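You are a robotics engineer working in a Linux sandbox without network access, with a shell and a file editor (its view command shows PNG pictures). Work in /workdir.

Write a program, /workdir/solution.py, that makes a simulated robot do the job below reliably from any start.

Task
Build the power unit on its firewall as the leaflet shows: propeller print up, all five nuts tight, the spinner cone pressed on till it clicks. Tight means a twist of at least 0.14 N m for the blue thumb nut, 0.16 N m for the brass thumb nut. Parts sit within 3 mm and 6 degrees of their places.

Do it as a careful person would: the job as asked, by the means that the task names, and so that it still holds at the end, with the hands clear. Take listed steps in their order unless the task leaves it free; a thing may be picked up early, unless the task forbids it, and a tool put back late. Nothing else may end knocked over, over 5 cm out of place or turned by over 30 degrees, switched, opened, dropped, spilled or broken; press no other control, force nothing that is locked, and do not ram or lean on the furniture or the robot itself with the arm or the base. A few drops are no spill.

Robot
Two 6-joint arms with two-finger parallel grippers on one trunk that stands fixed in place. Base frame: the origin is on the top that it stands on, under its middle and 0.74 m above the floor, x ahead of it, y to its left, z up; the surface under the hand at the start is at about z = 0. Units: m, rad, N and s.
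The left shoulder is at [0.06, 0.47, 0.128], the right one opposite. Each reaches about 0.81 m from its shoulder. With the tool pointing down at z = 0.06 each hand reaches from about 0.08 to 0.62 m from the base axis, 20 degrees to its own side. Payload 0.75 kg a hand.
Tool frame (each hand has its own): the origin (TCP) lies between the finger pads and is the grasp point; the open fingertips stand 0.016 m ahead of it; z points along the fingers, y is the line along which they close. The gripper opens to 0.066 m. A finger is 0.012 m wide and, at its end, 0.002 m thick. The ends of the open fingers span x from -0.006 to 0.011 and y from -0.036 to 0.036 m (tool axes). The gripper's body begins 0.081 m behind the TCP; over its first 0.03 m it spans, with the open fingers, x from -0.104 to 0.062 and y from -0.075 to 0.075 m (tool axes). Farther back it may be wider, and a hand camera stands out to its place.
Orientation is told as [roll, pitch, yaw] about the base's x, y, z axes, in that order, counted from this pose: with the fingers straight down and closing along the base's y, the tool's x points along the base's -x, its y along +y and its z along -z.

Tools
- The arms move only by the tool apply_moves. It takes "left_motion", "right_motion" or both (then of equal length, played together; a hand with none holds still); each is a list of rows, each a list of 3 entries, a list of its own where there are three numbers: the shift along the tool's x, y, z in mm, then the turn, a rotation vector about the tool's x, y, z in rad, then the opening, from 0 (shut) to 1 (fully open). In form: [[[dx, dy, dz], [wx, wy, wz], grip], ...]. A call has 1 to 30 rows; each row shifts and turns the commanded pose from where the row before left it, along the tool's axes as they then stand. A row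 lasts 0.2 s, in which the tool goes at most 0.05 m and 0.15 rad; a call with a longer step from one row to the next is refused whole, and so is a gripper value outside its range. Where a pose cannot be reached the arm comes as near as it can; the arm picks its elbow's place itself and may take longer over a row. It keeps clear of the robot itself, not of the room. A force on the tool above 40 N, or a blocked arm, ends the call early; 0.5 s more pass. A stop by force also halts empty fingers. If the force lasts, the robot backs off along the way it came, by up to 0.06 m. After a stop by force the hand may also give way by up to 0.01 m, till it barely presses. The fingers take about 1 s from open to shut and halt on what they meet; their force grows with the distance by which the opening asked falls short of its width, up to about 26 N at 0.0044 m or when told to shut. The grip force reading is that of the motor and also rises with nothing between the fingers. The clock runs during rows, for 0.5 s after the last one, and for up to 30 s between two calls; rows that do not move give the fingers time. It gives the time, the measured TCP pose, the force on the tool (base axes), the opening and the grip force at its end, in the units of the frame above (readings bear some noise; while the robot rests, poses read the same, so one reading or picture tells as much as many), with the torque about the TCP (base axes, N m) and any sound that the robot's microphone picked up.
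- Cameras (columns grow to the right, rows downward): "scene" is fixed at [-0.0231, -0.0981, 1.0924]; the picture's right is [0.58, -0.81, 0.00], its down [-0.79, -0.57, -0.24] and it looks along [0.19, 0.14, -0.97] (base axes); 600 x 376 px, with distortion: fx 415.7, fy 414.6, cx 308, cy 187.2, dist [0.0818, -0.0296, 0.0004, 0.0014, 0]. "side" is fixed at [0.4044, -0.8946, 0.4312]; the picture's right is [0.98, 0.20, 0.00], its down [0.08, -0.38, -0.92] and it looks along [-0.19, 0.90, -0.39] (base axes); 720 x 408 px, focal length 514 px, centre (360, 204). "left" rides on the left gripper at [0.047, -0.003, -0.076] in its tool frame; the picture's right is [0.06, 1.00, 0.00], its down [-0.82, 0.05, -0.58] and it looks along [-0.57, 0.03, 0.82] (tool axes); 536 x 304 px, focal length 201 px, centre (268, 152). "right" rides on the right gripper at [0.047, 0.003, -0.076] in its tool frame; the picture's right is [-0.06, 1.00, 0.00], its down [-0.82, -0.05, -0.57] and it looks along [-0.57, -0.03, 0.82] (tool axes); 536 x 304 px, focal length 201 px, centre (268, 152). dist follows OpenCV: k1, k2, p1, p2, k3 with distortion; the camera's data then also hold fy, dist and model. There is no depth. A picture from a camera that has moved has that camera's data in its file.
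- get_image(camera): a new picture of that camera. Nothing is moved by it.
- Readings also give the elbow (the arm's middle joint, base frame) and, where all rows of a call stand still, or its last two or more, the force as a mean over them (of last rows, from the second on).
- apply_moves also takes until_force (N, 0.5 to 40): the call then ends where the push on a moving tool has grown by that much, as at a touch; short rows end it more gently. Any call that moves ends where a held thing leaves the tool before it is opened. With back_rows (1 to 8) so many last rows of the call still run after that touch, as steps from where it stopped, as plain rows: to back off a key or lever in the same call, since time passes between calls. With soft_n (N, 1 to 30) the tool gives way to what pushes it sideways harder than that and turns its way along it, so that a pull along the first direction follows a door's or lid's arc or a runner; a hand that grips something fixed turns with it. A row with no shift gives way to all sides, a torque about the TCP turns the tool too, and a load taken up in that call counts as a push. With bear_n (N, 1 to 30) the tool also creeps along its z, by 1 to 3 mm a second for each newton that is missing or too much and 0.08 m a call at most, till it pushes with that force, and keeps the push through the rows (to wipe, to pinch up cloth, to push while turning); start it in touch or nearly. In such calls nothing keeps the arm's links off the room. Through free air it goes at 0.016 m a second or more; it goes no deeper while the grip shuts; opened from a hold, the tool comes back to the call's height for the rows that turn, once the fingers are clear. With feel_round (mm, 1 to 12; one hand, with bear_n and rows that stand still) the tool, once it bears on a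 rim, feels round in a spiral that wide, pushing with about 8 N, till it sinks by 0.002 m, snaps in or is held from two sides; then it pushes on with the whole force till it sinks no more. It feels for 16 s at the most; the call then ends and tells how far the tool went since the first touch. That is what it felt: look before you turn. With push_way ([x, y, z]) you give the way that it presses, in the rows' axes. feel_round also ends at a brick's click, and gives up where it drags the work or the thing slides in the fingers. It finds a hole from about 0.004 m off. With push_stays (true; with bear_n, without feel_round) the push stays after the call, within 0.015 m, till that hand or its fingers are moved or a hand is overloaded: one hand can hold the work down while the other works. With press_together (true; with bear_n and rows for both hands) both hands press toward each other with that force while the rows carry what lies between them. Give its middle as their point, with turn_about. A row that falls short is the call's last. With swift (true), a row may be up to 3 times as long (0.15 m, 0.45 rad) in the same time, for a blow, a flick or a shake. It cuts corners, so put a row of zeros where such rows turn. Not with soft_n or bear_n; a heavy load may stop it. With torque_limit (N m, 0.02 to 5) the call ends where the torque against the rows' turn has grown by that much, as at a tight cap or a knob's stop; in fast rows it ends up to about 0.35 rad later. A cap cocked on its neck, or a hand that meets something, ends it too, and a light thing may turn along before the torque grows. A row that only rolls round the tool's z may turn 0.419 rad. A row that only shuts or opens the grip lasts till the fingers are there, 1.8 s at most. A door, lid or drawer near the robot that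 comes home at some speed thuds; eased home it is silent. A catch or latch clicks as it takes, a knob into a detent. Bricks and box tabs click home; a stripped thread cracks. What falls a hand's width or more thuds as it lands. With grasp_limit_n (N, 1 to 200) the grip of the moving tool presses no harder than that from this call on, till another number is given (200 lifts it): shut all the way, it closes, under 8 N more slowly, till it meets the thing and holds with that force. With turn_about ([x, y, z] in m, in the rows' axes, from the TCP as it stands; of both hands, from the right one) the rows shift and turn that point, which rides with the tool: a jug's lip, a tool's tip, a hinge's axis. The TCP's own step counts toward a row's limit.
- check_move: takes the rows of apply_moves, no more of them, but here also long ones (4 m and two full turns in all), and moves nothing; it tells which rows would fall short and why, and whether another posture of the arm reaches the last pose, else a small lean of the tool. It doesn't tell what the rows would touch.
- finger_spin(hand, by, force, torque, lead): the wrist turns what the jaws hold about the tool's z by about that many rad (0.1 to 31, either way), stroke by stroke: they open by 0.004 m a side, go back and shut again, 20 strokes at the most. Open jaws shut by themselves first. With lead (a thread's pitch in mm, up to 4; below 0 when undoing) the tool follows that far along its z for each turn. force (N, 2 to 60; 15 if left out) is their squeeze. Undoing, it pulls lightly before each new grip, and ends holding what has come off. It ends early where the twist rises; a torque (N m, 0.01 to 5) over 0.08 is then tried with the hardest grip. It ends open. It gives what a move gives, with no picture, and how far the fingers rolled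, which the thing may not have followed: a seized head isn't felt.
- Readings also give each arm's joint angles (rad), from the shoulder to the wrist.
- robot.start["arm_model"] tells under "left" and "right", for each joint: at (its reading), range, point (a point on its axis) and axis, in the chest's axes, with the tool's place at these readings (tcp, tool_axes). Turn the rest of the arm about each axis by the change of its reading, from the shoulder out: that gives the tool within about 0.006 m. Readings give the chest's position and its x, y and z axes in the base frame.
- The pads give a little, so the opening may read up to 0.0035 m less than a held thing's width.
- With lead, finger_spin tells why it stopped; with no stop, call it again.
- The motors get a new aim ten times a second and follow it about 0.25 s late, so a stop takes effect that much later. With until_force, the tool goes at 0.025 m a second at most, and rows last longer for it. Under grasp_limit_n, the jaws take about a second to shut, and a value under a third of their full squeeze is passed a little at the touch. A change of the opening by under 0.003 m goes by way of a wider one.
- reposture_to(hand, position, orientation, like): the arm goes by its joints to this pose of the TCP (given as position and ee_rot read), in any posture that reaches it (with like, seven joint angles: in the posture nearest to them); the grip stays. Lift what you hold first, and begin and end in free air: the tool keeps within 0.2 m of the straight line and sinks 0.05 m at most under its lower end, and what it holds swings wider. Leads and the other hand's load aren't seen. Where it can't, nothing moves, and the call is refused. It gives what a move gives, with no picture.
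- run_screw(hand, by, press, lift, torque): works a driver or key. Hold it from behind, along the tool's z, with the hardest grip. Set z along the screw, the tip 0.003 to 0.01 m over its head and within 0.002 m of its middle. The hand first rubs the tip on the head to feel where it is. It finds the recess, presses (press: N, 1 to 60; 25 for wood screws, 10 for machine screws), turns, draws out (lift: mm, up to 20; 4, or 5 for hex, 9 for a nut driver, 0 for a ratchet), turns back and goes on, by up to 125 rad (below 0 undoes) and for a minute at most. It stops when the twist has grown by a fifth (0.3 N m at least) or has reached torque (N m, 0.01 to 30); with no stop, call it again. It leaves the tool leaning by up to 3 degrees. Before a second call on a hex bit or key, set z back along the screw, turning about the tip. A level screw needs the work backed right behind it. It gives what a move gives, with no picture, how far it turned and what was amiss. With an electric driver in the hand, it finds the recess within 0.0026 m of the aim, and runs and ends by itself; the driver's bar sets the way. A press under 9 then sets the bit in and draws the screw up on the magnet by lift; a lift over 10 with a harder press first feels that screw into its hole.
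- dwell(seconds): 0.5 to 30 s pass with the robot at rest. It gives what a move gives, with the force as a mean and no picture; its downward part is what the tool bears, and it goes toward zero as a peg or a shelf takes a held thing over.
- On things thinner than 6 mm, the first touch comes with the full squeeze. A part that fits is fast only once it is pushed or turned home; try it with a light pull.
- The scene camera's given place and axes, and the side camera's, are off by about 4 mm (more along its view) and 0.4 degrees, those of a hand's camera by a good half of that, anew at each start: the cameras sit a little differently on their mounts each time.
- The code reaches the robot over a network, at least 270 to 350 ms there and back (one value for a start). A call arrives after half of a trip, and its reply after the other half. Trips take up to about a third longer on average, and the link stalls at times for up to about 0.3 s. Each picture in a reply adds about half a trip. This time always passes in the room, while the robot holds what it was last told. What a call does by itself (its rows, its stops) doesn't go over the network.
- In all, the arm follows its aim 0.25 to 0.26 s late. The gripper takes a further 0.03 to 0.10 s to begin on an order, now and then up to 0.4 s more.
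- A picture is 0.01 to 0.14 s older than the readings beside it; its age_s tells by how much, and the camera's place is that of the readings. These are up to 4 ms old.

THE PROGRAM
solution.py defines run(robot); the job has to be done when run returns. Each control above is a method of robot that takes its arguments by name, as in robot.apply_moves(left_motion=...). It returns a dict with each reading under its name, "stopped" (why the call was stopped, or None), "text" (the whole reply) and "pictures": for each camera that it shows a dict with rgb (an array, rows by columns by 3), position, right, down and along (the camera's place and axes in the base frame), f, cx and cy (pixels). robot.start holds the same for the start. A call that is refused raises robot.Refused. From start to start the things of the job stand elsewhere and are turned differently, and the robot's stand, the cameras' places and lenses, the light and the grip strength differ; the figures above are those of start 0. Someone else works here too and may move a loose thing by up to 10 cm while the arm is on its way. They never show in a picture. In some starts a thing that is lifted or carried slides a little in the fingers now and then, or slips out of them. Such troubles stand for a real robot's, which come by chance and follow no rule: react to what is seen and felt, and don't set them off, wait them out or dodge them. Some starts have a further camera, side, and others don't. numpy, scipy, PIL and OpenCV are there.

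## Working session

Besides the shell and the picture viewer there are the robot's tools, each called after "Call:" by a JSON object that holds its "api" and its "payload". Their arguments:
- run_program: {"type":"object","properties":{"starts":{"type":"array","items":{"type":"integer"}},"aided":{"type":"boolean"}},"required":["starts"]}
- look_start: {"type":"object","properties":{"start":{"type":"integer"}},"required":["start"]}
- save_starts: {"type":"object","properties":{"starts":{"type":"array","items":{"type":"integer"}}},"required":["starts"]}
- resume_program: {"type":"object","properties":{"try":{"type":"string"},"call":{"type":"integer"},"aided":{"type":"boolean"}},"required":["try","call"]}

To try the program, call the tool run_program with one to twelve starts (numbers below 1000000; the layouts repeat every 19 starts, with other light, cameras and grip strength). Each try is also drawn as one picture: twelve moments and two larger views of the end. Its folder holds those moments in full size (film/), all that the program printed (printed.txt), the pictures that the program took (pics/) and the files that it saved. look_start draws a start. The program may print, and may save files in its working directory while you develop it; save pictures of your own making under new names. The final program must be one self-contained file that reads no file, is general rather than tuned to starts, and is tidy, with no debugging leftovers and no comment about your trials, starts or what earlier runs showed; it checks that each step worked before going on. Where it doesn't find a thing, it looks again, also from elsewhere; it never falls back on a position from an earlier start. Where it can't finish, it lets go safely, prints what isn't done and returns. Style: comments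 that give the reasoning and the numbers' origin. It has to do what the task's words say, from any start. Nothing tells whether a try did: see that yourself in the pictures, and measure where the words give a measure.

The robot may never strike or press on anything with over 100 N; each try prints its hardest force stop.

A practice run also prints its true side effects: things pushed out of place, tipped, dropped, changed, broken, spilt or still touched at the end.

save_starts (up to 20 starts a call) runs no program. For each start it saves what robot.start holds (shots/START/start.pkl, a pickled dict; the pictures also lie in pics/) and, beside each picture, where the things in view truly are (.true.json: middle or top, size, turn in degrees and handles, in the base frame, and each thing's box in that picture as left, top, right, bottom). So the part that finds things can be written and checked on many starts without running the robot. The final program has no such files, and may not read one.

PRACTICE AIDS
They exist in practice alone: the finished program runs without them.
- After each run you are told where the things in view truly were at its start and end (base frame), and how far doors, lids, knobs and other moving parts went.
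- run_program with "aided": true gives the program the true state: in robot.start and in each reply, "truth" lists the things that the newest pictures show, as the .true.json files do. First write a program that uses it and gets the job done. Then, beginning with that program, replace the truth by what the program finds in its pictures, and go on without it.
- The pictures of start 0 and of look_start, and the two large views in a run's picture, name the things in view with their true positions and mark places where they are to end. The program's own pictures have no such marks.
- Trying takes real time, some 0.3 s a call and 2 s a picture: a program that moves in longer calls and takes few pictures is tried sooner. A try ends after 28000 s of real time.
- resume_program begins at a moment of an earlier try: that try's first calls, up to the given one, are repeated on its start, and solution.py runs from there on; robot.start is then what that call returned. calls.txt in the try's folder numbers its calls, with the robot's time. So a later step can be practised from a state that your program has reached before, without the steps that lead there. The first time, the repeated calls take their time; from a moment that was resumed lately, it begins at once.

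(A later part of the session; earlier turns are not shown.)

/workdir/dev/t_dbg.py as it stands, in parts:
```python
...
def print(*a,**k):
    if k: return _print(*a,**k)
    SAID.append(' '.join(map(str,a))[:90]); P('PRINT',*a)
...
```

Call:
{"api": "run_program", "payload": {"starts": [266,254,255,258,259,261,282,270,289,275,267,264]}}

```text
start 266: the program ran to its end; ended at 1758 s after 854 calls; force stops 0; side effects: none; picture: runs/039_start266/film.png
truly, at the start (base frame, m): motor spacer middle [0.246, 0.132, 0.025], turned 102.0 degrees; motor spacer middle [0.29, 0.3, 0.025], turned 58.0 degrees; motor spacer middle [0.3, 0.368, 0.025], turned -179.0 degrees; motor spacer middle [0.17, 0.372, 0.025], turned 148.0 degrees; electric motor middle [0.345, 0.21, 0.051], turned -168.0 degrees; spinner backplate middle [0.217, -0.16, 0.024], turned -90.0 degrees; wooden propeller middle [0.397, -0.27, 0.028], turned -84.0 degrees; propeller washer middle [0.217, -0.245, 0.024], turned -90.0 degrees; blue thumb nut middle [0.13, 0.196, 0.01], turned 91.0 degrees; blue thumb nut middle [0.201, 0.338, 0.018], turned -13.0 degrees; blue thumb nut middle [0.436, 0.349, 0.018], turned 168.0 degrees; blue thumb nut middle [0.427, 0.242, 0.018], turned -144.0 degrees; brass thumb nut middle [0.191, -0.38, 0.018], turned 14.0 degrees; spinner cone middle [0.017, -0.271, 0.019], turned 56.0 degrees; firewall stand middle [0.327, -0.01, 0.044], turned -90.0 degrees; power unit project board middle [0.307, -0.01, 0.014], turned -90.0 degrees
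truly, at the end (base frame, m): motor spacer middle [0.289, -0.048, 0.046], turned 100.0 degrees; motor spacer middle [0.364, -0.048, 0.046], turned -86.0 degrees; motor spacer middle [0.364, 0.026, 0.046], turned 144.0 degrees; motor spacer middle [0.29, 0.026, 0.046], turned 165.0 degrees; electric motor middle [0.327, -0.011, 0.098], turned 180.0 degrees; spinner backplate middle [0.326, -0.011, 0.105], turned -88.0 degrees; wooden propeller middle [0.327, -0.011, 0.112], turned -91.0 degrees; propeller washer middle [0.327, -0.011, 0.119], turned -90.0 degrees; blue thumb nut middle [0.363, -0.048, 0.069], turned -105.0 degrees; blue thumb nut middle [0.289, 0.027, 0.069], turned -70.0 degrees; blue thumb nut middle [0.363, 0.026, 0.069], turned 103.0 degrees; blue thumb nut middle [0.289, -0.047, 0.069], turned 162.0 degrees; brass thumb nut middle [0.327, -0.011, 0.127], turned -24.0 degrees; spinner cone middle [0.326, -0.011, 0.135], turned 90.0 degrees; white signal plug middle [0.337, -0.792, 0.005], turned -90.0 degrees
The power unit is built.

start 254: the program ran to its end; ended at 1906 s after 985 calls; force stops 0; side effects: none; picture: runs/039_start254/film.png
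truly, at the start (base frame, m): motor spacer middle [0.345, 0.224, 0.025], turned 95.0 degrees; motor spacer middle [0.3, 0.233, 0.025], turned 125.0 degrees; motor spacer middle [0.239, -0.027, 0.025], turned 178.0 degrees; motor spacer middle [0.475, -0.032, 0.025], turned 65.0 degrees; electric motor middle [0.455, 0.221, 0.051], turned -69.0 degrees; spinner backplate middle [0.267, -0.11, 0.024], turned -90.0 degrees; wooden propeller middle [0.447, -0.22, 0.028], turned -84.0 degrees; propeller washer middle [0.267, -0.195, 0.024], turned -90.0 degrees; blue thumb nut middle [0.297, 0.428, 0.018], turned 131.0 degrees; blue thumb nut middle [0.214, 0.242, 0.018], turned 173.0 degrees; blue thumb nut middle [0.167, 0.289, 0.006], turned -177.0 degrees; blue thumb nut middle [0.237, 0.163, 0.018], turned 138.0 degrees; brass thumb nut middle [0.361, -0.146, 0.018], turned 15.0 degrees; spinner cone middle [0.248, -0.255, 0.04], turned -151.0 degrees; firewall stand middle [0.377, 0.04, 0.044], turned -90.0 degrees; power unit project board middle [0.357, 0.04, 0.014], turned -90.0 degrees
truly, at the end (base frame, m): motor spacer middle [0.414, 0.077, 0.046], turned 92.0 degrees; motor spacer middle [0.339, 0.077, 0.046], turned 106.0 degrees; motor spacer middle [0.414, 0.004, 0.046], turned 174.0 degrees; motor spacer middle [0.34, 0.004, 0.046], turned 76.0 degrees; electric motor middle [0.377, 0.04, 0.098], turned -90.0 degrees; spinner backplate middle [0.377, 0.04, 0.105], turned -74.0 degrees; wooden propeller middle [0.377, 0.04, 0.112], turned -89.0 degrees; blue thumb nut middle [0.339, 0.077, 0.069], turned 47.0 degrees; blue thumb nut middle [0.34, 0.003, 0.069], turned -175.0 degrees; blue thumb nut middle [0.413, 0.077, 0.069], turned 125.0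 degrees; blue thumb nut middle [0.414, 0.003, 0.069], turned 116.0 degrees; brass thumb nut middle [0.377, 0.04, 0.127], turned 152.0 degrees; spinner cone middle [0.377, 0.04, 0.135], turned 89.0 degrees; white signal plug middle [0.387, -0.742, 0.005], turned -90.0 degrees; white signal lead middle [0.28, -0.77, 0.002]; white signal plug middle [0.387, -0.798, 0.005], turned -90.0 degrees
The power unit is built.

start 255: the program ran to its end; ended at 1758 s after 911 calls; force stops 0; side effects: none; picture: runs/039_start255/film.png
truly, at the start (base frame, m): motor spacer middle [0.201, 0.383, 0.025], turned 170.0 degrees; motor spacer middle [0.148, 0.279, 0.025], turned -151.0 degrees; motor spacer middle [0.206, 0.277, 0.025], turned 85.0 degrees; motor spacer middle [0.2, 0.008, 0.025], turned 157.0 degrees; electric motor middle [0.411, 0.201, 0.051], turned -74.0 degrees; spinner backplate middle [0.217, -0.16, 0.024], turned -90.0 degrees; wooden propeller middle [0.397, -0.27, 0.028], turned -84.0 degrees; propeller washer middle [0.217, -0.245, 0.024], turned -90.0 degrees; blue thumb nut middle [0.411, 0.396, 0.018], turned -55.0 degrees; blue thumb nut middle [0.272, 0.358, 0.018], turned -152.0 degrees; blue thumb nut middle [0.193, 0.103, 0.018], turned 91.0 degrees; blue thumb nut middle [0.282, 0.204, 0.018], turned -101.0 degrees; brass thumb nut middle [0.341, -0.246, 0.018], turned 99.0 degrees; spinner cone middle [0.193, -0.432, 0.04], turned -13.0 degrees; power unit leaflet middle [0.595, 0.029, 0.133], turned -89.0 degrees; firewall stand middle [0.327, -0.01, 0.044], turned -90.0 degrees
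truly, at the end (base frame, m): motor spacer middle [0.29, 0.027, 0.046], turned 158.0 degrees; motor spacer middle [0.364, 0.027, 0.046], turned -65.0 degrees; motor spacer middle [0.364, -0.047, 0.046], turned -50.0 degrees; motor spacer middle [0.289, -0.047, 0.046], turned 127.0 degrees; electric motor middle [0.327, -0.01, 0.098], turned -90.0 degrees; spinner backplate middle [0.327, -0.01, 0.105], turned -91.0 degrees; wooden propeller middle [0.327, -0.01, 0.112], turned -91.0 degrees; propeller washer middle [0.327, -0.011, 0.119], turned -85.0 degrees; blue thumb nut middle [0.364, 0.027, 0.069], turned -135.0 degrees; blue thumb nut middle [0.29, 0.027, 0.069], turned 161.0 degrees; blue thumb nut middle [0.29, -0.047, 0.069], turned 41.0 degrees; blue thumb nut middle [0.364, -0.047, 0.069], turned -134.0 degrees; brass thumb nut middle [0.327, -0.01, 0.127], turned -160.0 degrees; spinner cone middle [0.327, -0.01, 0.135], turned -90.0 degrees; white signal plug middle [0.337, -0.792, 0.005], turned -90.0 degrees
right arm: stopped in row 9 (right hand): the held thing left the tool; the commanded pose is now the measured one; trying again
The power unit is built.

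start 258: the program ran to its end; ended at 1911 s after 1061 calls; force stops 0; side effects: none; picture: runs/039_start258/film.png
truly, at the start (base frame, m): motor spacer middle [0.388, 0.216, 0.025], turned -137.0 degrees; motor spacer middle [0.165, 0.268, 0.025], turned -17.0 degrees; motor spacer middle [0.369, 0.375, 0.025], turned -149.0 degrees; motor spacer middle [0.246, 0.367, 0.025], turned 110.0 degrees; electric motor middle [0.468, 0.46, 0.051], turned -20.0 degrees; spinner backplate middle [0.217, -0.11, 0.024], turned -90.0 degrees; wooden propeller middle [0.397, -0.22, 0.028], turned -84.0 degrees; propeller washer middle [0.217, -0.195, 0.024], turned -90.0 degrees; blue thumb nut middle [0.24, 0.183, 0.018], turned 64.0 degrees; blue thumb nut middle [0.276, 0.233, 0.018], turned -17.0 degrees; blue thumb nut middle [0.513, 0.351, 0.006], turned -12.0 degrees; blue thumb nut middle [0.219, 0.416, 0.018], turned -128.0 degrees; brass thumb nut middle [0.24, -0.241, 0.018], turned 78.0 degrees; spinner cone middle [0.322, -0.312, 0.04], turned -77.0 degrees; firewall stand middle [0.327, 0.04, 0.044], turned -90.0 degrees; power unit project board middle [0.307, 0.04, 0.014], turned -90.0 degrees
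truly, at the end (base frame, m): motor spacer middle [0.364, 0.003, 0.046], turned -162.0 degrees; motor spacer middle [0.29, 0.003, 0.046], turned 2.0 degrees; motor spacer middle [0.365, 0.078, 0.046], turned -174.0 degrees; motor spacer middle [0.29, 0.078, 0.046], turned 86.0 degrees; electric motor middle [0.327, 0.04, 0.098], turned -90.0 degrees; spinner backplate middle [0.327, 0.041, 0.105], turned -103.0 degrees; wooden propeller middle [0.327, 0.041, 0.112], turned -91.0 degrees; propeller washer middle [0.327, 0.041, 0.119], turned -172.0 degrees; blue thumb nut middle [0.364, 0.003, 0.069], turned 66.0 degrees; blue thumb nut middle [0.29, 0.003, 0.069], turned -87.0 degrees; blue thumb nut middle [0.364, 0.077, 0.069], turned -170.0 degrees; blue thumb nut middle [0.29, 0.077, 0.069], turned -151.0 degrees; brass thumb nut middle [0.327, 0.04, 0.127], turned -95.0 degrees; spinner cone middle [0.327, 0.041, 0.135], turned 89.0 degrees; white signal plug middle [0.337, -0.742, 0.005], turned -90.0 degrees; white signal lead middle [0.231, -0.77, 0.002]
the fingers slip on a blue nut; trying again
The power unit is built.

start 259: the program ran to its end; ended at 1779 s after 892 calls; force stops 0; side effects: none; picture: runs/039_start259/film.png
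truly, at the start (base frame, m): motor spacer middle [0.204, 0.116, 0.025], turned 115.0 degrees; motor spacer middle [0.261, 0.001, 0.025], turned -177.0 degrees; motor spacer middle [0.475, 0.006, 0.025], turned 108.0 degrees; motor spacer middle [0.218, -0.244, 0.025], turned -102.0 degrees; electric motor middle [0.463, 0.141, 0.051], turned 144.0 degrees; spinner backplate middle [0.267, -0.21, 0.024], turned -90.0 degrees; wooden propeller middle [0.447, -0.32, 0.028], turned -84.0 degrees; propeller washer middle [0.267, -0.295, 0.024], turned -90.0 degrees; blue thumb nut middle [0.239, 0.335, 0.018], turned 54.0 degrees; blue thumb nut middle [0.167, 0.267, 0.006], turned -157.0 degrees; blue thumb nut middle [0.551, 0.348, 0.006], turned 20.0 degrees; blue thumb nut middle [0.487, 0.273, 0.018], turned 16.0 degrees; brass thumb nut middle [0.356, -0.303, 0.018], turned -141.0 degrees; spinner cone middle [0.271, -0.487, 0.04], turned -85.0 degrees; firewall stand middle [0.377, -0.06, 0.044], turned -90.0 degrees; power unit project board middle [0.357, -0.06, 0.014], turned -90.0 degrees
truly, at the end (base frame, m): motor spacer middle [0.414, -0.022, 0.046], turned 89.0 degrees; motor spacer middle [0.413, -0.097, 0.046], turned 158.0 degrees; motor spacer middle [0.34, -0.023, 0.046], turned 95.0 degrees; motor spacer middle [0.34, -0.097, 0.046], turned -103.0 degrees; electric motor middle [0.377, -0.06, 0.098], turned 90.0 degrees; spinner backplate middle [0.377, -0.06, 0.105], turned -89.0 degrees; wooden propeller middle [0.377, -0.06, 0.112], turned -90.0 degrees; propeller washer middle [0.377, -0.06, 0.119], turned -61.0 degrees; blue thumb nut middle [0.414, -0.023, 0.069], turned -125.0 degrees; blue thumb nut middle [0.34, -0.023, 0.069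], turned -55.0 degrees; blue thumb nut middle [0.414, -0.097, 0.069], turned -95.0 degrees; blue thumb nut middle [0.34, -0.097, 0.069], turned -58.0 degrees; brass thumb nut middle [0.377, -0.06, 0.127], turned -118.0 degrees; spinner cone middle [0.377, -0.06, 0.135], turned 92.0 degrees; firewall stand middle [0.377, -0.06, 0.044], turned -90.0 degrees; power unit project board middle [0.357, -0.06, 0.014], turned -90.0 degrees
The power unit is built.

start 261: the program ran to its end; ended at 1663 s after 850 calls; force stops 0; side effects: none; picture: runs/039_start261/film.png
truly, at the start (base frame, m): motor spacer middle [0.216, 0.139, 0.025], turned 109.0 degrees; motor spacer middle [0.29, 0.386, 0.025], turned -148.0 degrees; motor spacer middle [0.196, -0.067, 0.025], turned 180.0 degrees; motor spacer middle [0.306, 0.174, 0.025], turned 36.0 degrees; electric motor middle [0.231, 0.031, 0.051], turned -16.0 degrees; spinner backplate middle [0.267, -0.16, 0.024], turned -90.0 degrees; wooden propeller middle [0.447, -0.27, 0.028], turned -84.0 degrees; propeller washer middle [0.267, -0.245, 0.024], turned -90.0 degrees; blue thumb nut middle [0.209, 0.2, 0.018], turned 158.0 degrees; blue thumb nut middle [0.347, 0.233, 0.018], turned -8.0 degrees; blue thumb nut middle [0.473, 0.399, 0.018], turned -26.0 degrees; blue thumb nut middle [0.396, 0.18, 0.018], turned 177.0 degrees; brass thumb nut middle [0.357, -0.217, 0.018], turned 35.0 degrees; spinner cone middle [0.276, -0.445, 0.04], turned -60.0 degrees; firewall stand middle [0.377, -0.01, 0.044], turned -90.0 degrees; power unit project board middle [0.357, -0.01, 0.014], turned -90.0 degrees
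truly, at the end (base frame, m): motor spacer middle [0.414, -0.047, 0.046], turned 81.0 degrees; motor spacer middle [0.34, 0.027, 0.046], turned 174.0 degrees; motor spacer middle [0.339, -0.047, 0.046], turned 163.0 degrees; motor spacer middle [0.414, 0.027, 0.046], turned 39.0 degrees; electric motor middle [0.377, -0.01, 0.098], turned 0.0 degrees; spinner backplate middle [0.377, -0.01, 0.105], turned -91.0 degrees; wooden propeller middle [0.377, -0.01, 0.112], turned -90.0 degrees; propeller washer middle [0.377, -0.01, 0.119], turned -113.0 degrees; blue thumb nut middle [0.414, -0.046, 0.069], turned 6.0 degrees; blue thumb nut middle [0.414, 0.028, 0.069], turned -20.0 degrees; blue thumb nut middle [0.34, 0.027, 0.069], turned -90.0 degrees; blue thumb nut middle [0.34, -0.047, 0.069], turned 152.0 degrees; brass thumb nut middle [0.377, -0.01, 0.127], turned 49.0 degrees; spinner cone middle [0.377, -0.01, 0.135], turned -91.0 degrees; white signal plug middle [0.387, -0.792, 0.005], turned -90.0 degrees; white signal lead middle [0.281, -0.82, 0.002]
The power unit is built.

start 282: the program ran to its end; ended at 1685 s after 841 calls; force stops 0; side effects: none; picture: runs/039_start282/film.png
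truly, at the start (base frame, m): motor spacer middle [0.12, 0.104, 0.013], turned -90.0 degrees; motor spacer middle [0.311, 0.427, 0.025], turned -114.0 degrees; motor spacer middle [0.132, -0.032, 0.013], turned 8.0 degrees; motor spacer middle [0.131, -0.212, 0.013], turned -128.0 degrees; electric motor middle [0.463, 0.272, 0.051], turned 170.0 degrees; spinner backplate middle [0.217, -0.16, 0.024], turned -90.0 degrees; wooden propeller middle [0.397, -0.27, 0.028], turned -84.0 degrees; propeller washer middle [0.217, -0.245, 0.024], turned -90.0 degrees; blue thumb nut middle [0.483, 0.393, 0.006], turned -177.0 degrees; blue thumb nut middle [0.175, 0.255, 0.018], turned 84.0 degrees; blue thumb nut middle [0.255, 0.268, 0.018], turned -107.0 degrees; blue thumb nut middle [0.196, 0.186, 0.018], turned -130.0 degrees; brass thumb nut middle [0.322, -0.215, 0.018], turned 140.0 degrees; spinner cone middle [0.382, -0.571, 0.019], turned 104.0 degrees; firewall stand middle [0.327, -0.01, 0.044], turned -90.0 degrees; power unit project board middle [0.307, -0.01, 0.014], turned -90.0 degrees
truly, at the end (base frame, m): motor spacer middle [0.364, 0.026, 0.046], turned -52.0 degrees; motor spacer middle [0.29, 0.027, 0.046], turned -162.0 degrees; motor spacer middle [0.363, -0.047, 0.046], turned 72.0 degrees; motor spacer middle [0.289, -0.046, 0.046], turned -64.0 degrees; electric motor middle [0.327, -0.011, 0.098], turned 180.0 degrees; spinner backplate middle [0.327, -0.01, 0.105], turned -102.0 degrees; wooden propeller middle [0.327, -0.01, 0.112], turned -92.0 degrees; propeller washer middle [0.327, -0.01, 0.119], turned -93.0 degrees; blue thumb nut middle [0.289, 0.027, 0.069], turned -140.0 degrees; blue thumb nut middle [0.363, 0.027, 0.069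], turned 68.0 degrees; blue thumb nut middle [0.363, -0.047, 0.069], turned -21.0 degrees; blue thumb nut middle [0.289, -0.047, 0.069], turned 164.0 degrees; brass thumb nut middle [0.327, -0.011, 0.127], turned 144.0 degrees; spinner cone middle [0.327, -0.01, 0.135], turned 89.0 degrees; white signal plug middle [0.337, -0.792, 0.005], turned -90.0 degrees; white signal lead middle [0.23, -0.82, 0.002]
The power unit is built.

start 270: the program ran to its end; ended at 1731 s after 913 calls; force stops 0; side effects: none; picture: runs/039_start270/film.png
truly, at the start (base frame, m): motor spacer middle [0.335, 0.271, 0.025], turned -127.0 degrees; motor spacer middle [0.265, 0.312, 0.025], turned -88.0 degrees; motor spacer middle [0.439, 0.342, 0.025], turned -146.0 degrees; motor spacer middle [0.184, 0.015, 0.025], turned -98.0 degrees; electric motor middle [0.341, 0.16, 0.051], turned -44.0 degrees; spinner backplate middle [0.217, -0.16, 0.024], turned -90.0 degrees; wooden propeller middle [0.397, -0.27, 0.028], turned -84.0 degrees; propeller washer middle [0.217, -0.245, 0.024], turned -90.0 degrees; blue thumb nut middle [0.133, 0.334, 0.009], turned -15.0 degrees; blue thumb nut middle [0.459, 0.379, 0.018], turned -179.0 degrees; blue thumb nut middle [0.486, 0.443, 0.006], turned -56.0 degrees; blue thumb nut middle [0.357, 0.321, 0.018], turned 16.0 degrees; brass thumb nut middle [0.213, -0.4, 0.018], turned 12.0 degrees; spinner cone middle [0.324, -0.427, 0.04], turned -158.0 degrees; firewall stand middle [0.327, -0.01, 0.044], turned -90.0 degrees; power unit project board middle [0.307, -0.01, 0.014], turned -90.0 degrees
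truly, at the end (base frame, m): motor spacer middle [0.364, -0.047, 0.046], turned -147.0 degrees; motor spacer middle [0.289, 0.027, 0.046], turned -108.0 degrees; motor spacer middle [0.364, 0.027, 0.046], turned 157.0 degrees; motor spacer middle [0.289, -0.047, 0.046], turned -122.0 degrees; electric motor middle [0.326, -0.01, 0.098], turned -90.0 degrees; spinner backplate middle [0.326, -0.01, 0.105], turned -90.0 degrees; wooden propeller middle [0.327, -0.01, 0.112], turned -89.0 degrees; propeller washer middle [0.326, -0.01, 0.119], turned -91.0 degrees; blue thumb nut middle [0.289, 0.027, 0.069], turned -1.0 degrees; blue thumb nut middle [0.364, -0.046, 0.069], turned 176.0 degrees; blue thumb nut middle [0.363, 0.028, 0.069], turned -158.0 degrees; blue thumb nut middle [0.29, -0.047, 0.069], turned -95.0 degrees; brass thumb nut middle [0.326, -0.01, 0.127], turned 148.0 degrees; spinner cone middle [0.326, -0.01, 0.135], turned -89.0 degrees; white signal plug middle [0.337, -0.792, 0.005], turned -90.0 degrees
the spacer is not where it was seen; trying again
The power unit is built.

start 289: the program ran to its end; ended at 2086 s after 1094 calls; force stops 0; side effects: none; picture: runs/039_start289/film.png
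truly, at the start (base frame, m): motor spacer middle [0.335, 0.271, 0.025], turned -128.0 degrees; motor spacer middle [0.265, 0.312, 0.025], turned -88.0 degrees; motor spacer middle [0.439, 0.342, 0.025], turned -146.0 degrees; motor spacer middle [0.184, 0.015, 0.025], turned -98.0 degrees; electric motor middle [0.341, 0.16, 0.051], turned -44.0 degrees; spinner backplate middle [0.217, -0.16, 0.024], turned -90.0 degrees; wooden propeller middle [0.397, -0.27, 0.028], turned -84.0 degrees; propeller washer middle [0.217, -0.245, 0.024], turned -90.0 degrees; blue thumb nut middle [0.133, 0.334, 0.009], turned -15.0 degrees; blue thumb nut middle [0.459, 0.379, 0.018], turned -179.0 degrees; blue thumb nut middle [0.486, 0.443, 0.006], turned -56.0 degrees; blue thumb nut middle [0.357, 0.321, 0.018], turned 16.0 degrees; brass thumb nut middle [0.213, -0.4, 0.018], turned 12.0 degrees; spinner cone middle [0.324, -0.427, 0.04], turned -158.0 degrees; firewall stand middle [0.327, -0.01, 0.044], turned -90.0 degrees; power unit project board middle [0.307, -0.01, 0.014], turned -90.0 degrees
truly, at the end (base frame, m): motor spacer middle [0.363, -0.048, 0.046], turned -128.0 degrees; motor spacer middle [0.289, 0.027, 0.046], turned -108.0 degrees; motor spacer middle [0.364, 0.026, 0.046], turned -180.0 degrees; motor spacer middle [0.288, -0.047, 0.046], turned -109.0 degrees; electric motor middle [0.327, -0.011, 0.098], turned -90.0 degrees; spinner backplate middle [0.327, -0.01, 0.105], turned -91.0 degrees; wooden propeller middle [0.326, -0.011, 0.112], turned -90.0 degrees; propeller washer middle [0.326, -0.011, 0.119], turned -93.0 degrees; blue thumb nut middle [0.289, 0.027, 0.069], turned 100.0 degrees; blue thumb nut middle [0.363, -0.047,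 0.069], turned 85.0 degrees; blue thumb nut middle [0.363, 0.027, 0.069], turned -149.0 degrees; blue thumb nut middle [0.289, -0.047, 0.069], turned -47.0 degrees; brass thumb nut middle [0.327, -0.011, 0.127], turned 165.0 degrees; spinner cone middle [0.327, -0.01, 0.135], turned -90.0 degrees; white signal plug middle [0.337, -0.792, 0.005], turned -90.0 degrees
left arm: out of reach; trying again
the fingers slip on a blue nut; trying again
right arm: stopped in row 8 (right hand): the held thing left the tool; the commanded pose is now the measured one; trying again
The power unit is built.

start 275: the program ran to its end; ended at 1646 s after 878 calls; force stops 0; side effects: none; picture: runs/039_start275/film.png
truly, at the start (base frame, m): motor spacer middle [0.518, 0.306, 0.025], turned -76.0 degrees; motor spacer middle [0.256, -0.007, 0.025], turned -64.0 degrees; motor spacer middle [0.441, 0.176, 0.025], turned -109.0 degrees; motor spacer middle [0.335, -0.178, 0.025], turned -143.0 degrees; electric motor middle [0.162, 0.053, 0.047], turned 124.0 degrees; spinner backplate middle [0.267, -0.21, 0.024], turned -90.0 degrees; wooden propeller middle [0.447, -0.32, 0.028], turned -84.0 degrees; propeller washer middle [0.267, -0.295, 0.024], turned -90.0 degrees; blue thumb nut middle [0.329, 0.348, 0.018], turned 142.0 degrees; blue thumb nut middle [0.511, 0.249, 0.018], turned 168.0 degrees; blue thumb nut middle [0.416, 0.329, 0.018], turned 50.0 degrees; blue thumb nut middle [0.381, 0.27, 0.018], turned 119.0 degrees; brass thumb nut middle [0.25, -0.055, 0.018], turned 80.0 degrees; spinner cone middle [0.265, -0.502, 0.035], turned -11.0 degrees; firewall stand middle [0.377, -0.06, 0.044], turned -90.0 degrees; power unit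 project board middle [0.357, -0.06, 0.014], turned -90.0 degrees
truly, at the end (base frame, m): motor spacer middle [0.413, -0.025, 0.046], turned -115.0 degrees; motor spacer middle [0.414, -0.098, 0.046], turned -89.0 degrees; motor spacer middle [0.339, -0.025, 0.046], turned -135.0 degrees; motor spacer middle [0.339, -0.098, 0.046], turned -135.0 degrees; electric motor middle [0.376, -0.061, 0.098], turned -180.0 degrees; spinner backplate middle [0.376, -0.061, 0.105], turned -75.0 degrees; wooden propeller middle [0.377, -0.061, 0.112], turned -90.0 degrees; propeller washer middle [0.377, -0.061, 0.119], turned -66.0 degrees; blue thumb nut middle [0.413, -0.024, 0.069], turned -4.0 degrees; blue thumb nut middle [0.339, -0.099, 0.069], turned 126.0 degrees; blue thumb nut middle [0.339, -0.025, 0.069], turned -4.0 degrees; blue thumb nut middle [0.413, -0.098, 0.069], turned 15.0 degrees; spinner cone middle [0.376, -0.061, 0.135], turned -90.0 degrees; firewall stand middle [0.376, -0.062, 0.044], turned -90.0 degrees; power unit project board middle [0.357, -0.06, 0.014], turned -90.0 degrees
The power unit is built.

start 267: the program ran to its end; ended at 2020 s after 1158 calls; force stops 0; side effects: none; picture: runs/039_start267/film.png
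truly, at the start (base frame, m): motor spacer middle [0.167, 0.084, 0.013], turned -137.0 degrees; motor spacer middle [0.195, 0.402, 0.025], turned 95.0 degrees; motor spacer middle [0.519, 0.35, 0.025], turned -106.0 degrees; motor spacer middle [0.395, -0.143, 0.025], turned 50.0 degrees; electric motor middle [0.462, 0.259, 0.051], turned 163.0 degrees; spinner backplate middle [0.267, -0.11, 0.024], turned -90.0 degrees; wooden propeller middle [0.447, -0.22, 0.028], turned -84.0 degrees; propeller washer middle [0.267, -0.195, 0.024], turned -90.0 degrees; blue thumb nut middle [0.309, 0.296, 0.018], turned -145.0 degrees; blue thumb nut middle [0.491, 0.422, 0.018], turned 153.0 degrees; blue thumb nut middle [0.257, 0.21, 0.018], turned 113.0 degrees; blue thumb nut middle [0.248, 0.296, 0.018], turned -20.0 degrees; brass thumb nut middle [0.383, -0.399, 0.018], turned -74.0 degrees; spinner cone middle [0.167, -0.218, 0.028], turned -2.0 degrees; firewall stand middle [0.377, 0.04, 0.044], turned -90.0 degrees; power unit project board middle [0.357, 0.04, 0.014], turned -90.0 degrees
truly, at the end (base frame, m): motor spacer middle [0.338, 0.003, 0.046], turned -119.0 degrees; motor spacer middle [0.339, 0.078, 0.046], turned 103.0 degrees; motor spacer middle [0.414, 0.077, 0.046], turned -169.0 degrees; motor spacer middle [0.413, 0.004, 0.046], turned 51.0 degrees; electric motor middle [0.375, 0.041, 0.098], turned 180.0 degrees; spinner backplate middle [0.375, 0.04, 0.105], turned -82.0 degrees; wooden propeller middle [0.375, 0.041, 0.112], turned 90.0 degrees; propeller washer middle [0.375, 0.041, 0.119], turned -25.0 degrees; blue thumb nut middle [0.339, 0.004, 0.069], turned -159.0 degrees; blue thumb nut middle [0.339, 0.078, 0.069], turned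 84.0 degrees; blue thumb nut middle [0.413, 0.003, 0.069], turned 143.0 degrees; blue thumb nut middle [0.413, 0.077, 0.069], turned -80.0 degrees; brass thumb nut middle [0.375, 0.041, 0.127], turned 75.0 degrees; spinner cone middle [0.375, 0.04, 0.135], turned -88.0 degrees; white signal plug middle [0.387, -0.742, 0.005], turned -90.0 degrees; white signal lead middle [0.281, -0.77, 0.002]
the fingers have caught beside a blue nut; trying again
the right arm can't follow a straight line; trying again
The power unit is built.

start 264: the program ran to its end; ended at 1564 s after 819 calls; force stops 0; side effects: none; picture: runs/039_start264/film.png
truly, at the start (base frame, m): motor spacer middle [0.344, 0.313, 0.025], turned 8.0 degrees; motor spacer middle [0.501, 0.296, 0.025], turned 165.0 degrees; motor spacer middle [0.237, -0.037, 0.025], turned 93.0 degrees; motor spacer middle [0.359, -0.222, 0.025], turned 137.0 degrees; electric motor middle [0.252, 0.344, 0.051], turned 2.0 degrees; spinner backplate middle [0.267, -0.21, 0.024], turned -90.0 degrees; wooden propeller middle [0.447, -0.32, 0.028], turned -84.0 degrees; propeller washer middle [0.267, -0.295, 0.024], turned -90.0 degrees; blue thumb nut middle [0.269, 0.019, 0.018], turned -39.0 degrees; blue thumb nut middle [0.287, 0.135, 0.018], turned 54.0 degrees; blue thumb nut middle [0.227, 0.227, 0.018], turned -137.0 degrees; blue thumb nut middle [0.248, 0.096, 0.018], turned 85.0 degrees; brass thumb nut middle [0.219, -0.087, 0.018], turned 133.0 degrees; spinner cone middle [0.237, -0.457, 0.04], turned -73.0 degrees; firewall stand middle [0.377, -0.06, 0.044], turned -90.0 degrees; power unit project board middle [0.357, -0.06, 0.014], turned -90.0 degrees
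truly, at the end (base frame, m): motor spacer middle [0.413, -0.023, 0.046], turned -84.0 degrees; motor spacer middle [0.339, -0.023, 0.046], turned 132.0 degrees; motor spacer middle [0.413, -0.097, 0.046], turned 67.0 degrees; motor spacer middle [0.339, -0.097, 0.046], turned 160.0 degrees; electric motor middle [0.377, -0.06, 0.098], turned 90.0 degrees; spinner backplate middle [0.377, -0.06, 0.105], turned -90.0 degrees; wooden propeller middle [0.377, -0.06, 0.112], turned -91.0 degrees; propeller washer middle [0.377, -0.06, 0.119], turned -77.0 degrees; blue thumb nut middle [0.339, -0.097, 0.069], turned -129.0 degrees; blue thumb nut middle [0.34, -0.023, 0.069], turned -20.0 degrees; blue thumb nut middle [0.413, -0.023, 0.069], turned -124.0 degrees; blue thumb nut middle [0.413, -0.097, 0.069], turned 28.0 degrees; brass thumb nut middle [0.377, -0.06, 0.127], turned 118.0 degrees; spinner cone middle [0.377, -0.06, 0.135], turned -94.0 degrees; firewall stand middle [0.376, -0.06, 0.044], turned -90.0 degrees; power unit project board middle [0.357, -0.06, 0.014], turned -90.0 degrees
The power unit is built.
```

```bash
cd /workdir && cp solution.py sol_039.py && cp -r src src_039 && python3 - <<'E'
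import glob,os,json,cv2,numpy as np
rows=[]
def pics(run): return sorted(glob.glob('/workdir/runs/%s/pics/*.png'%run),key=lambda f:int(os.path.basename(f).split('_')[0]))
for run in ('039_start254','039_start275','039_start255','039_start289'):
    fs=pics(run)[-33:]; ims=[]
    for f in fs:
        im=cv2.imread(f)[25:185,188:348].copy(); cv2.putText(im,run[-3:]+' '+os.path.basename(f)[:-4],(2,12),0,0.42,(0,0,255),1); ims.append(im)
    rows+=[np.hstack(ims[i:i+11]) for i in range(0,33,11)]
cv2.imwrite('v/u1.png',np.vstack(rows[:6])); cv2.imwrite('v/u2.png',np.vstack(rows[6:]))
E
```

```text
(no output)
```

View /workdir/v/u1.png

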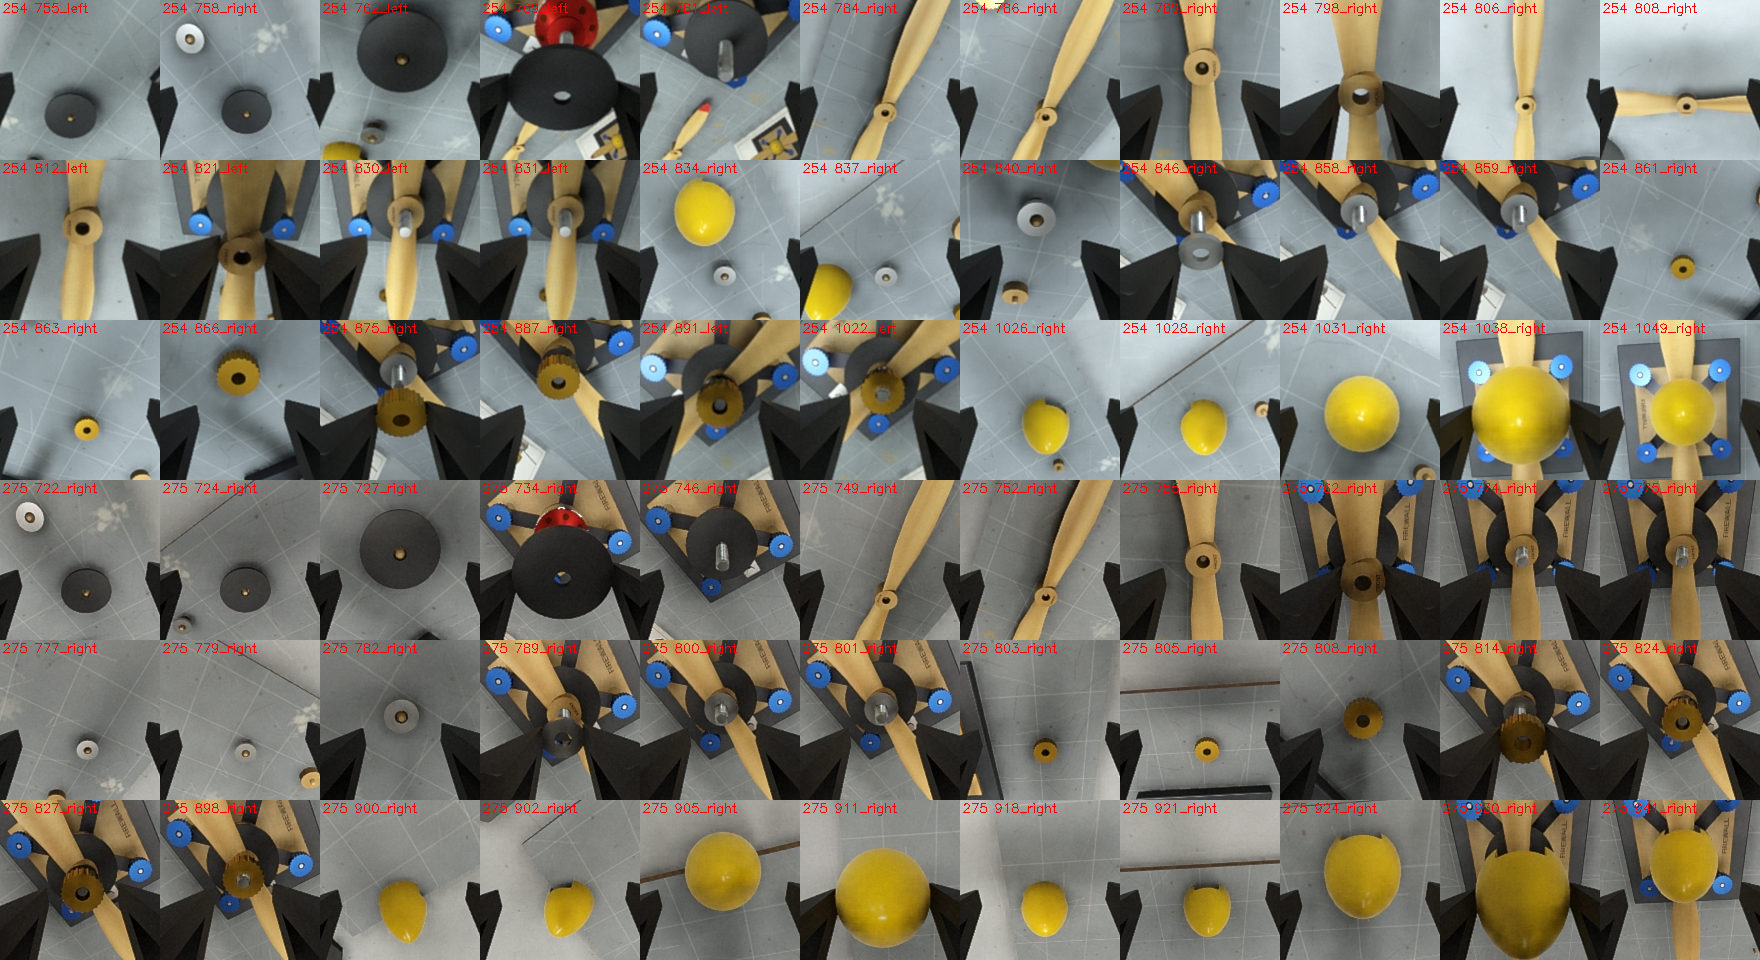

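View /workdir/v/u2.png

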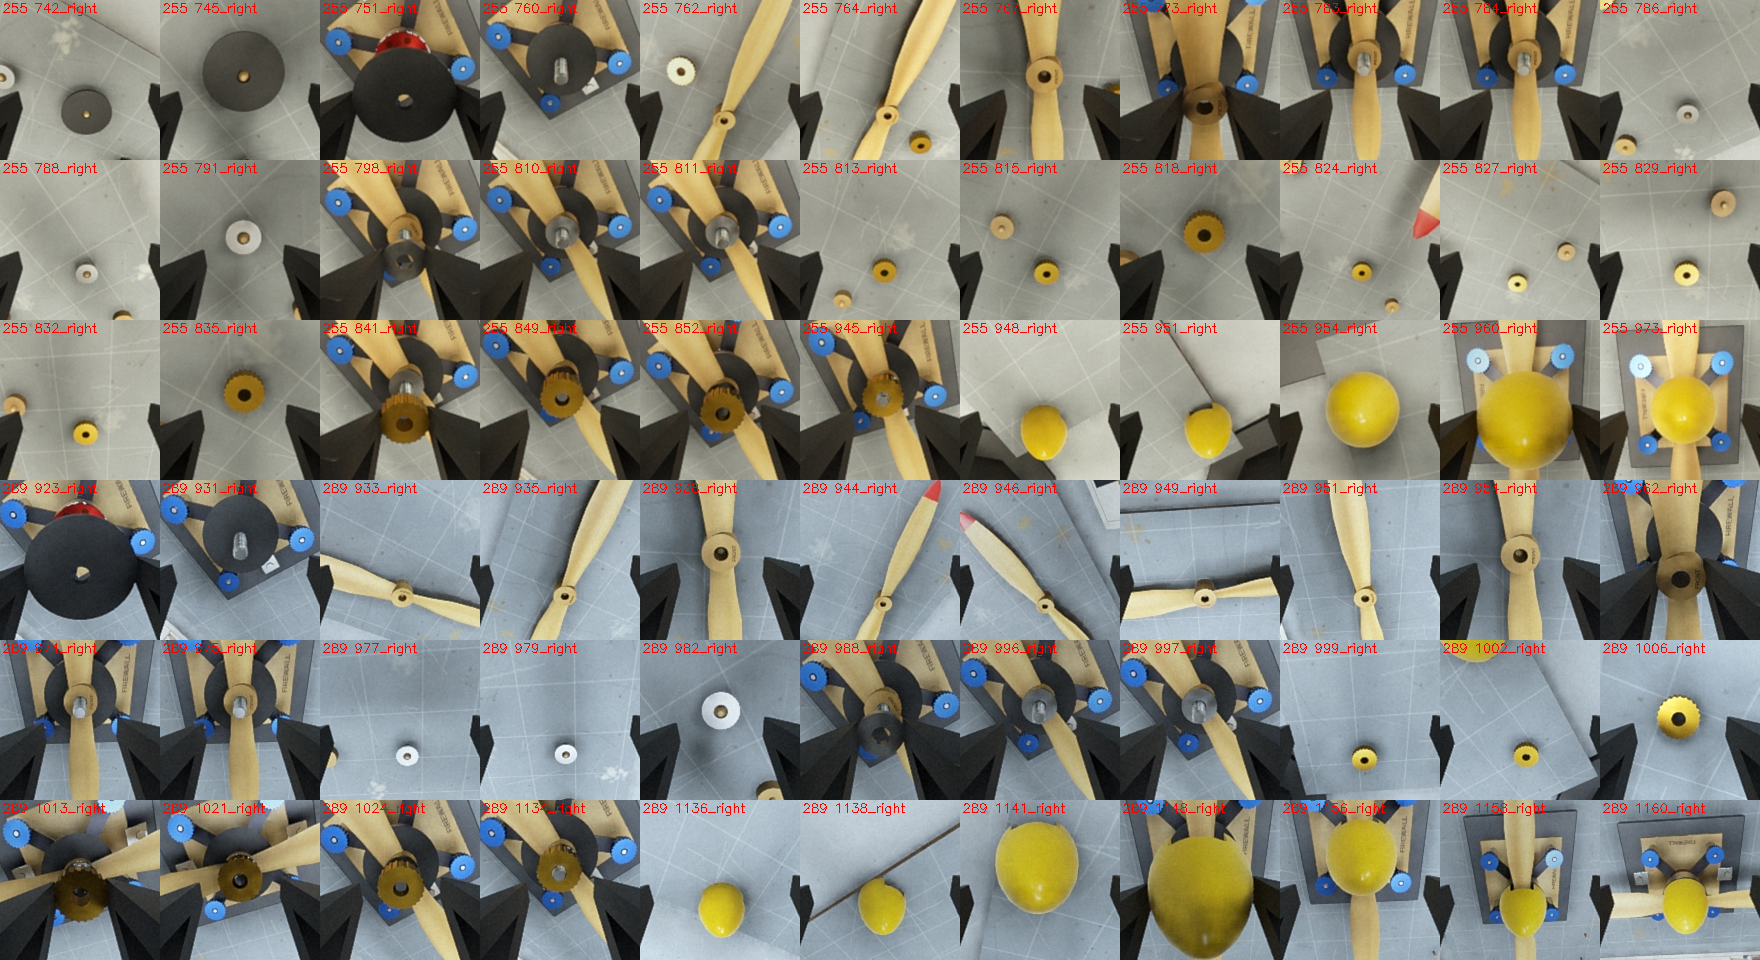

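```bash
cd /workdir && cmp solution.py runs/039_start264/solution.py && echo "same as tested" && python3 -m py_compile solution.py && grep -nE "open\(|imread|imwrite|pickle|truth|json|TODO|debug|start [0-9]|layout|trial" solution.py; grep -nE "^(import|from) " solution.py; grep -c "print(" solution.py
```

```text
same as tested
11:from collections import namedtuple
12:from dataclasses import dataclass, replace
13:from functools import cached_property
15:import cv2
16:import numpy as np
7
```

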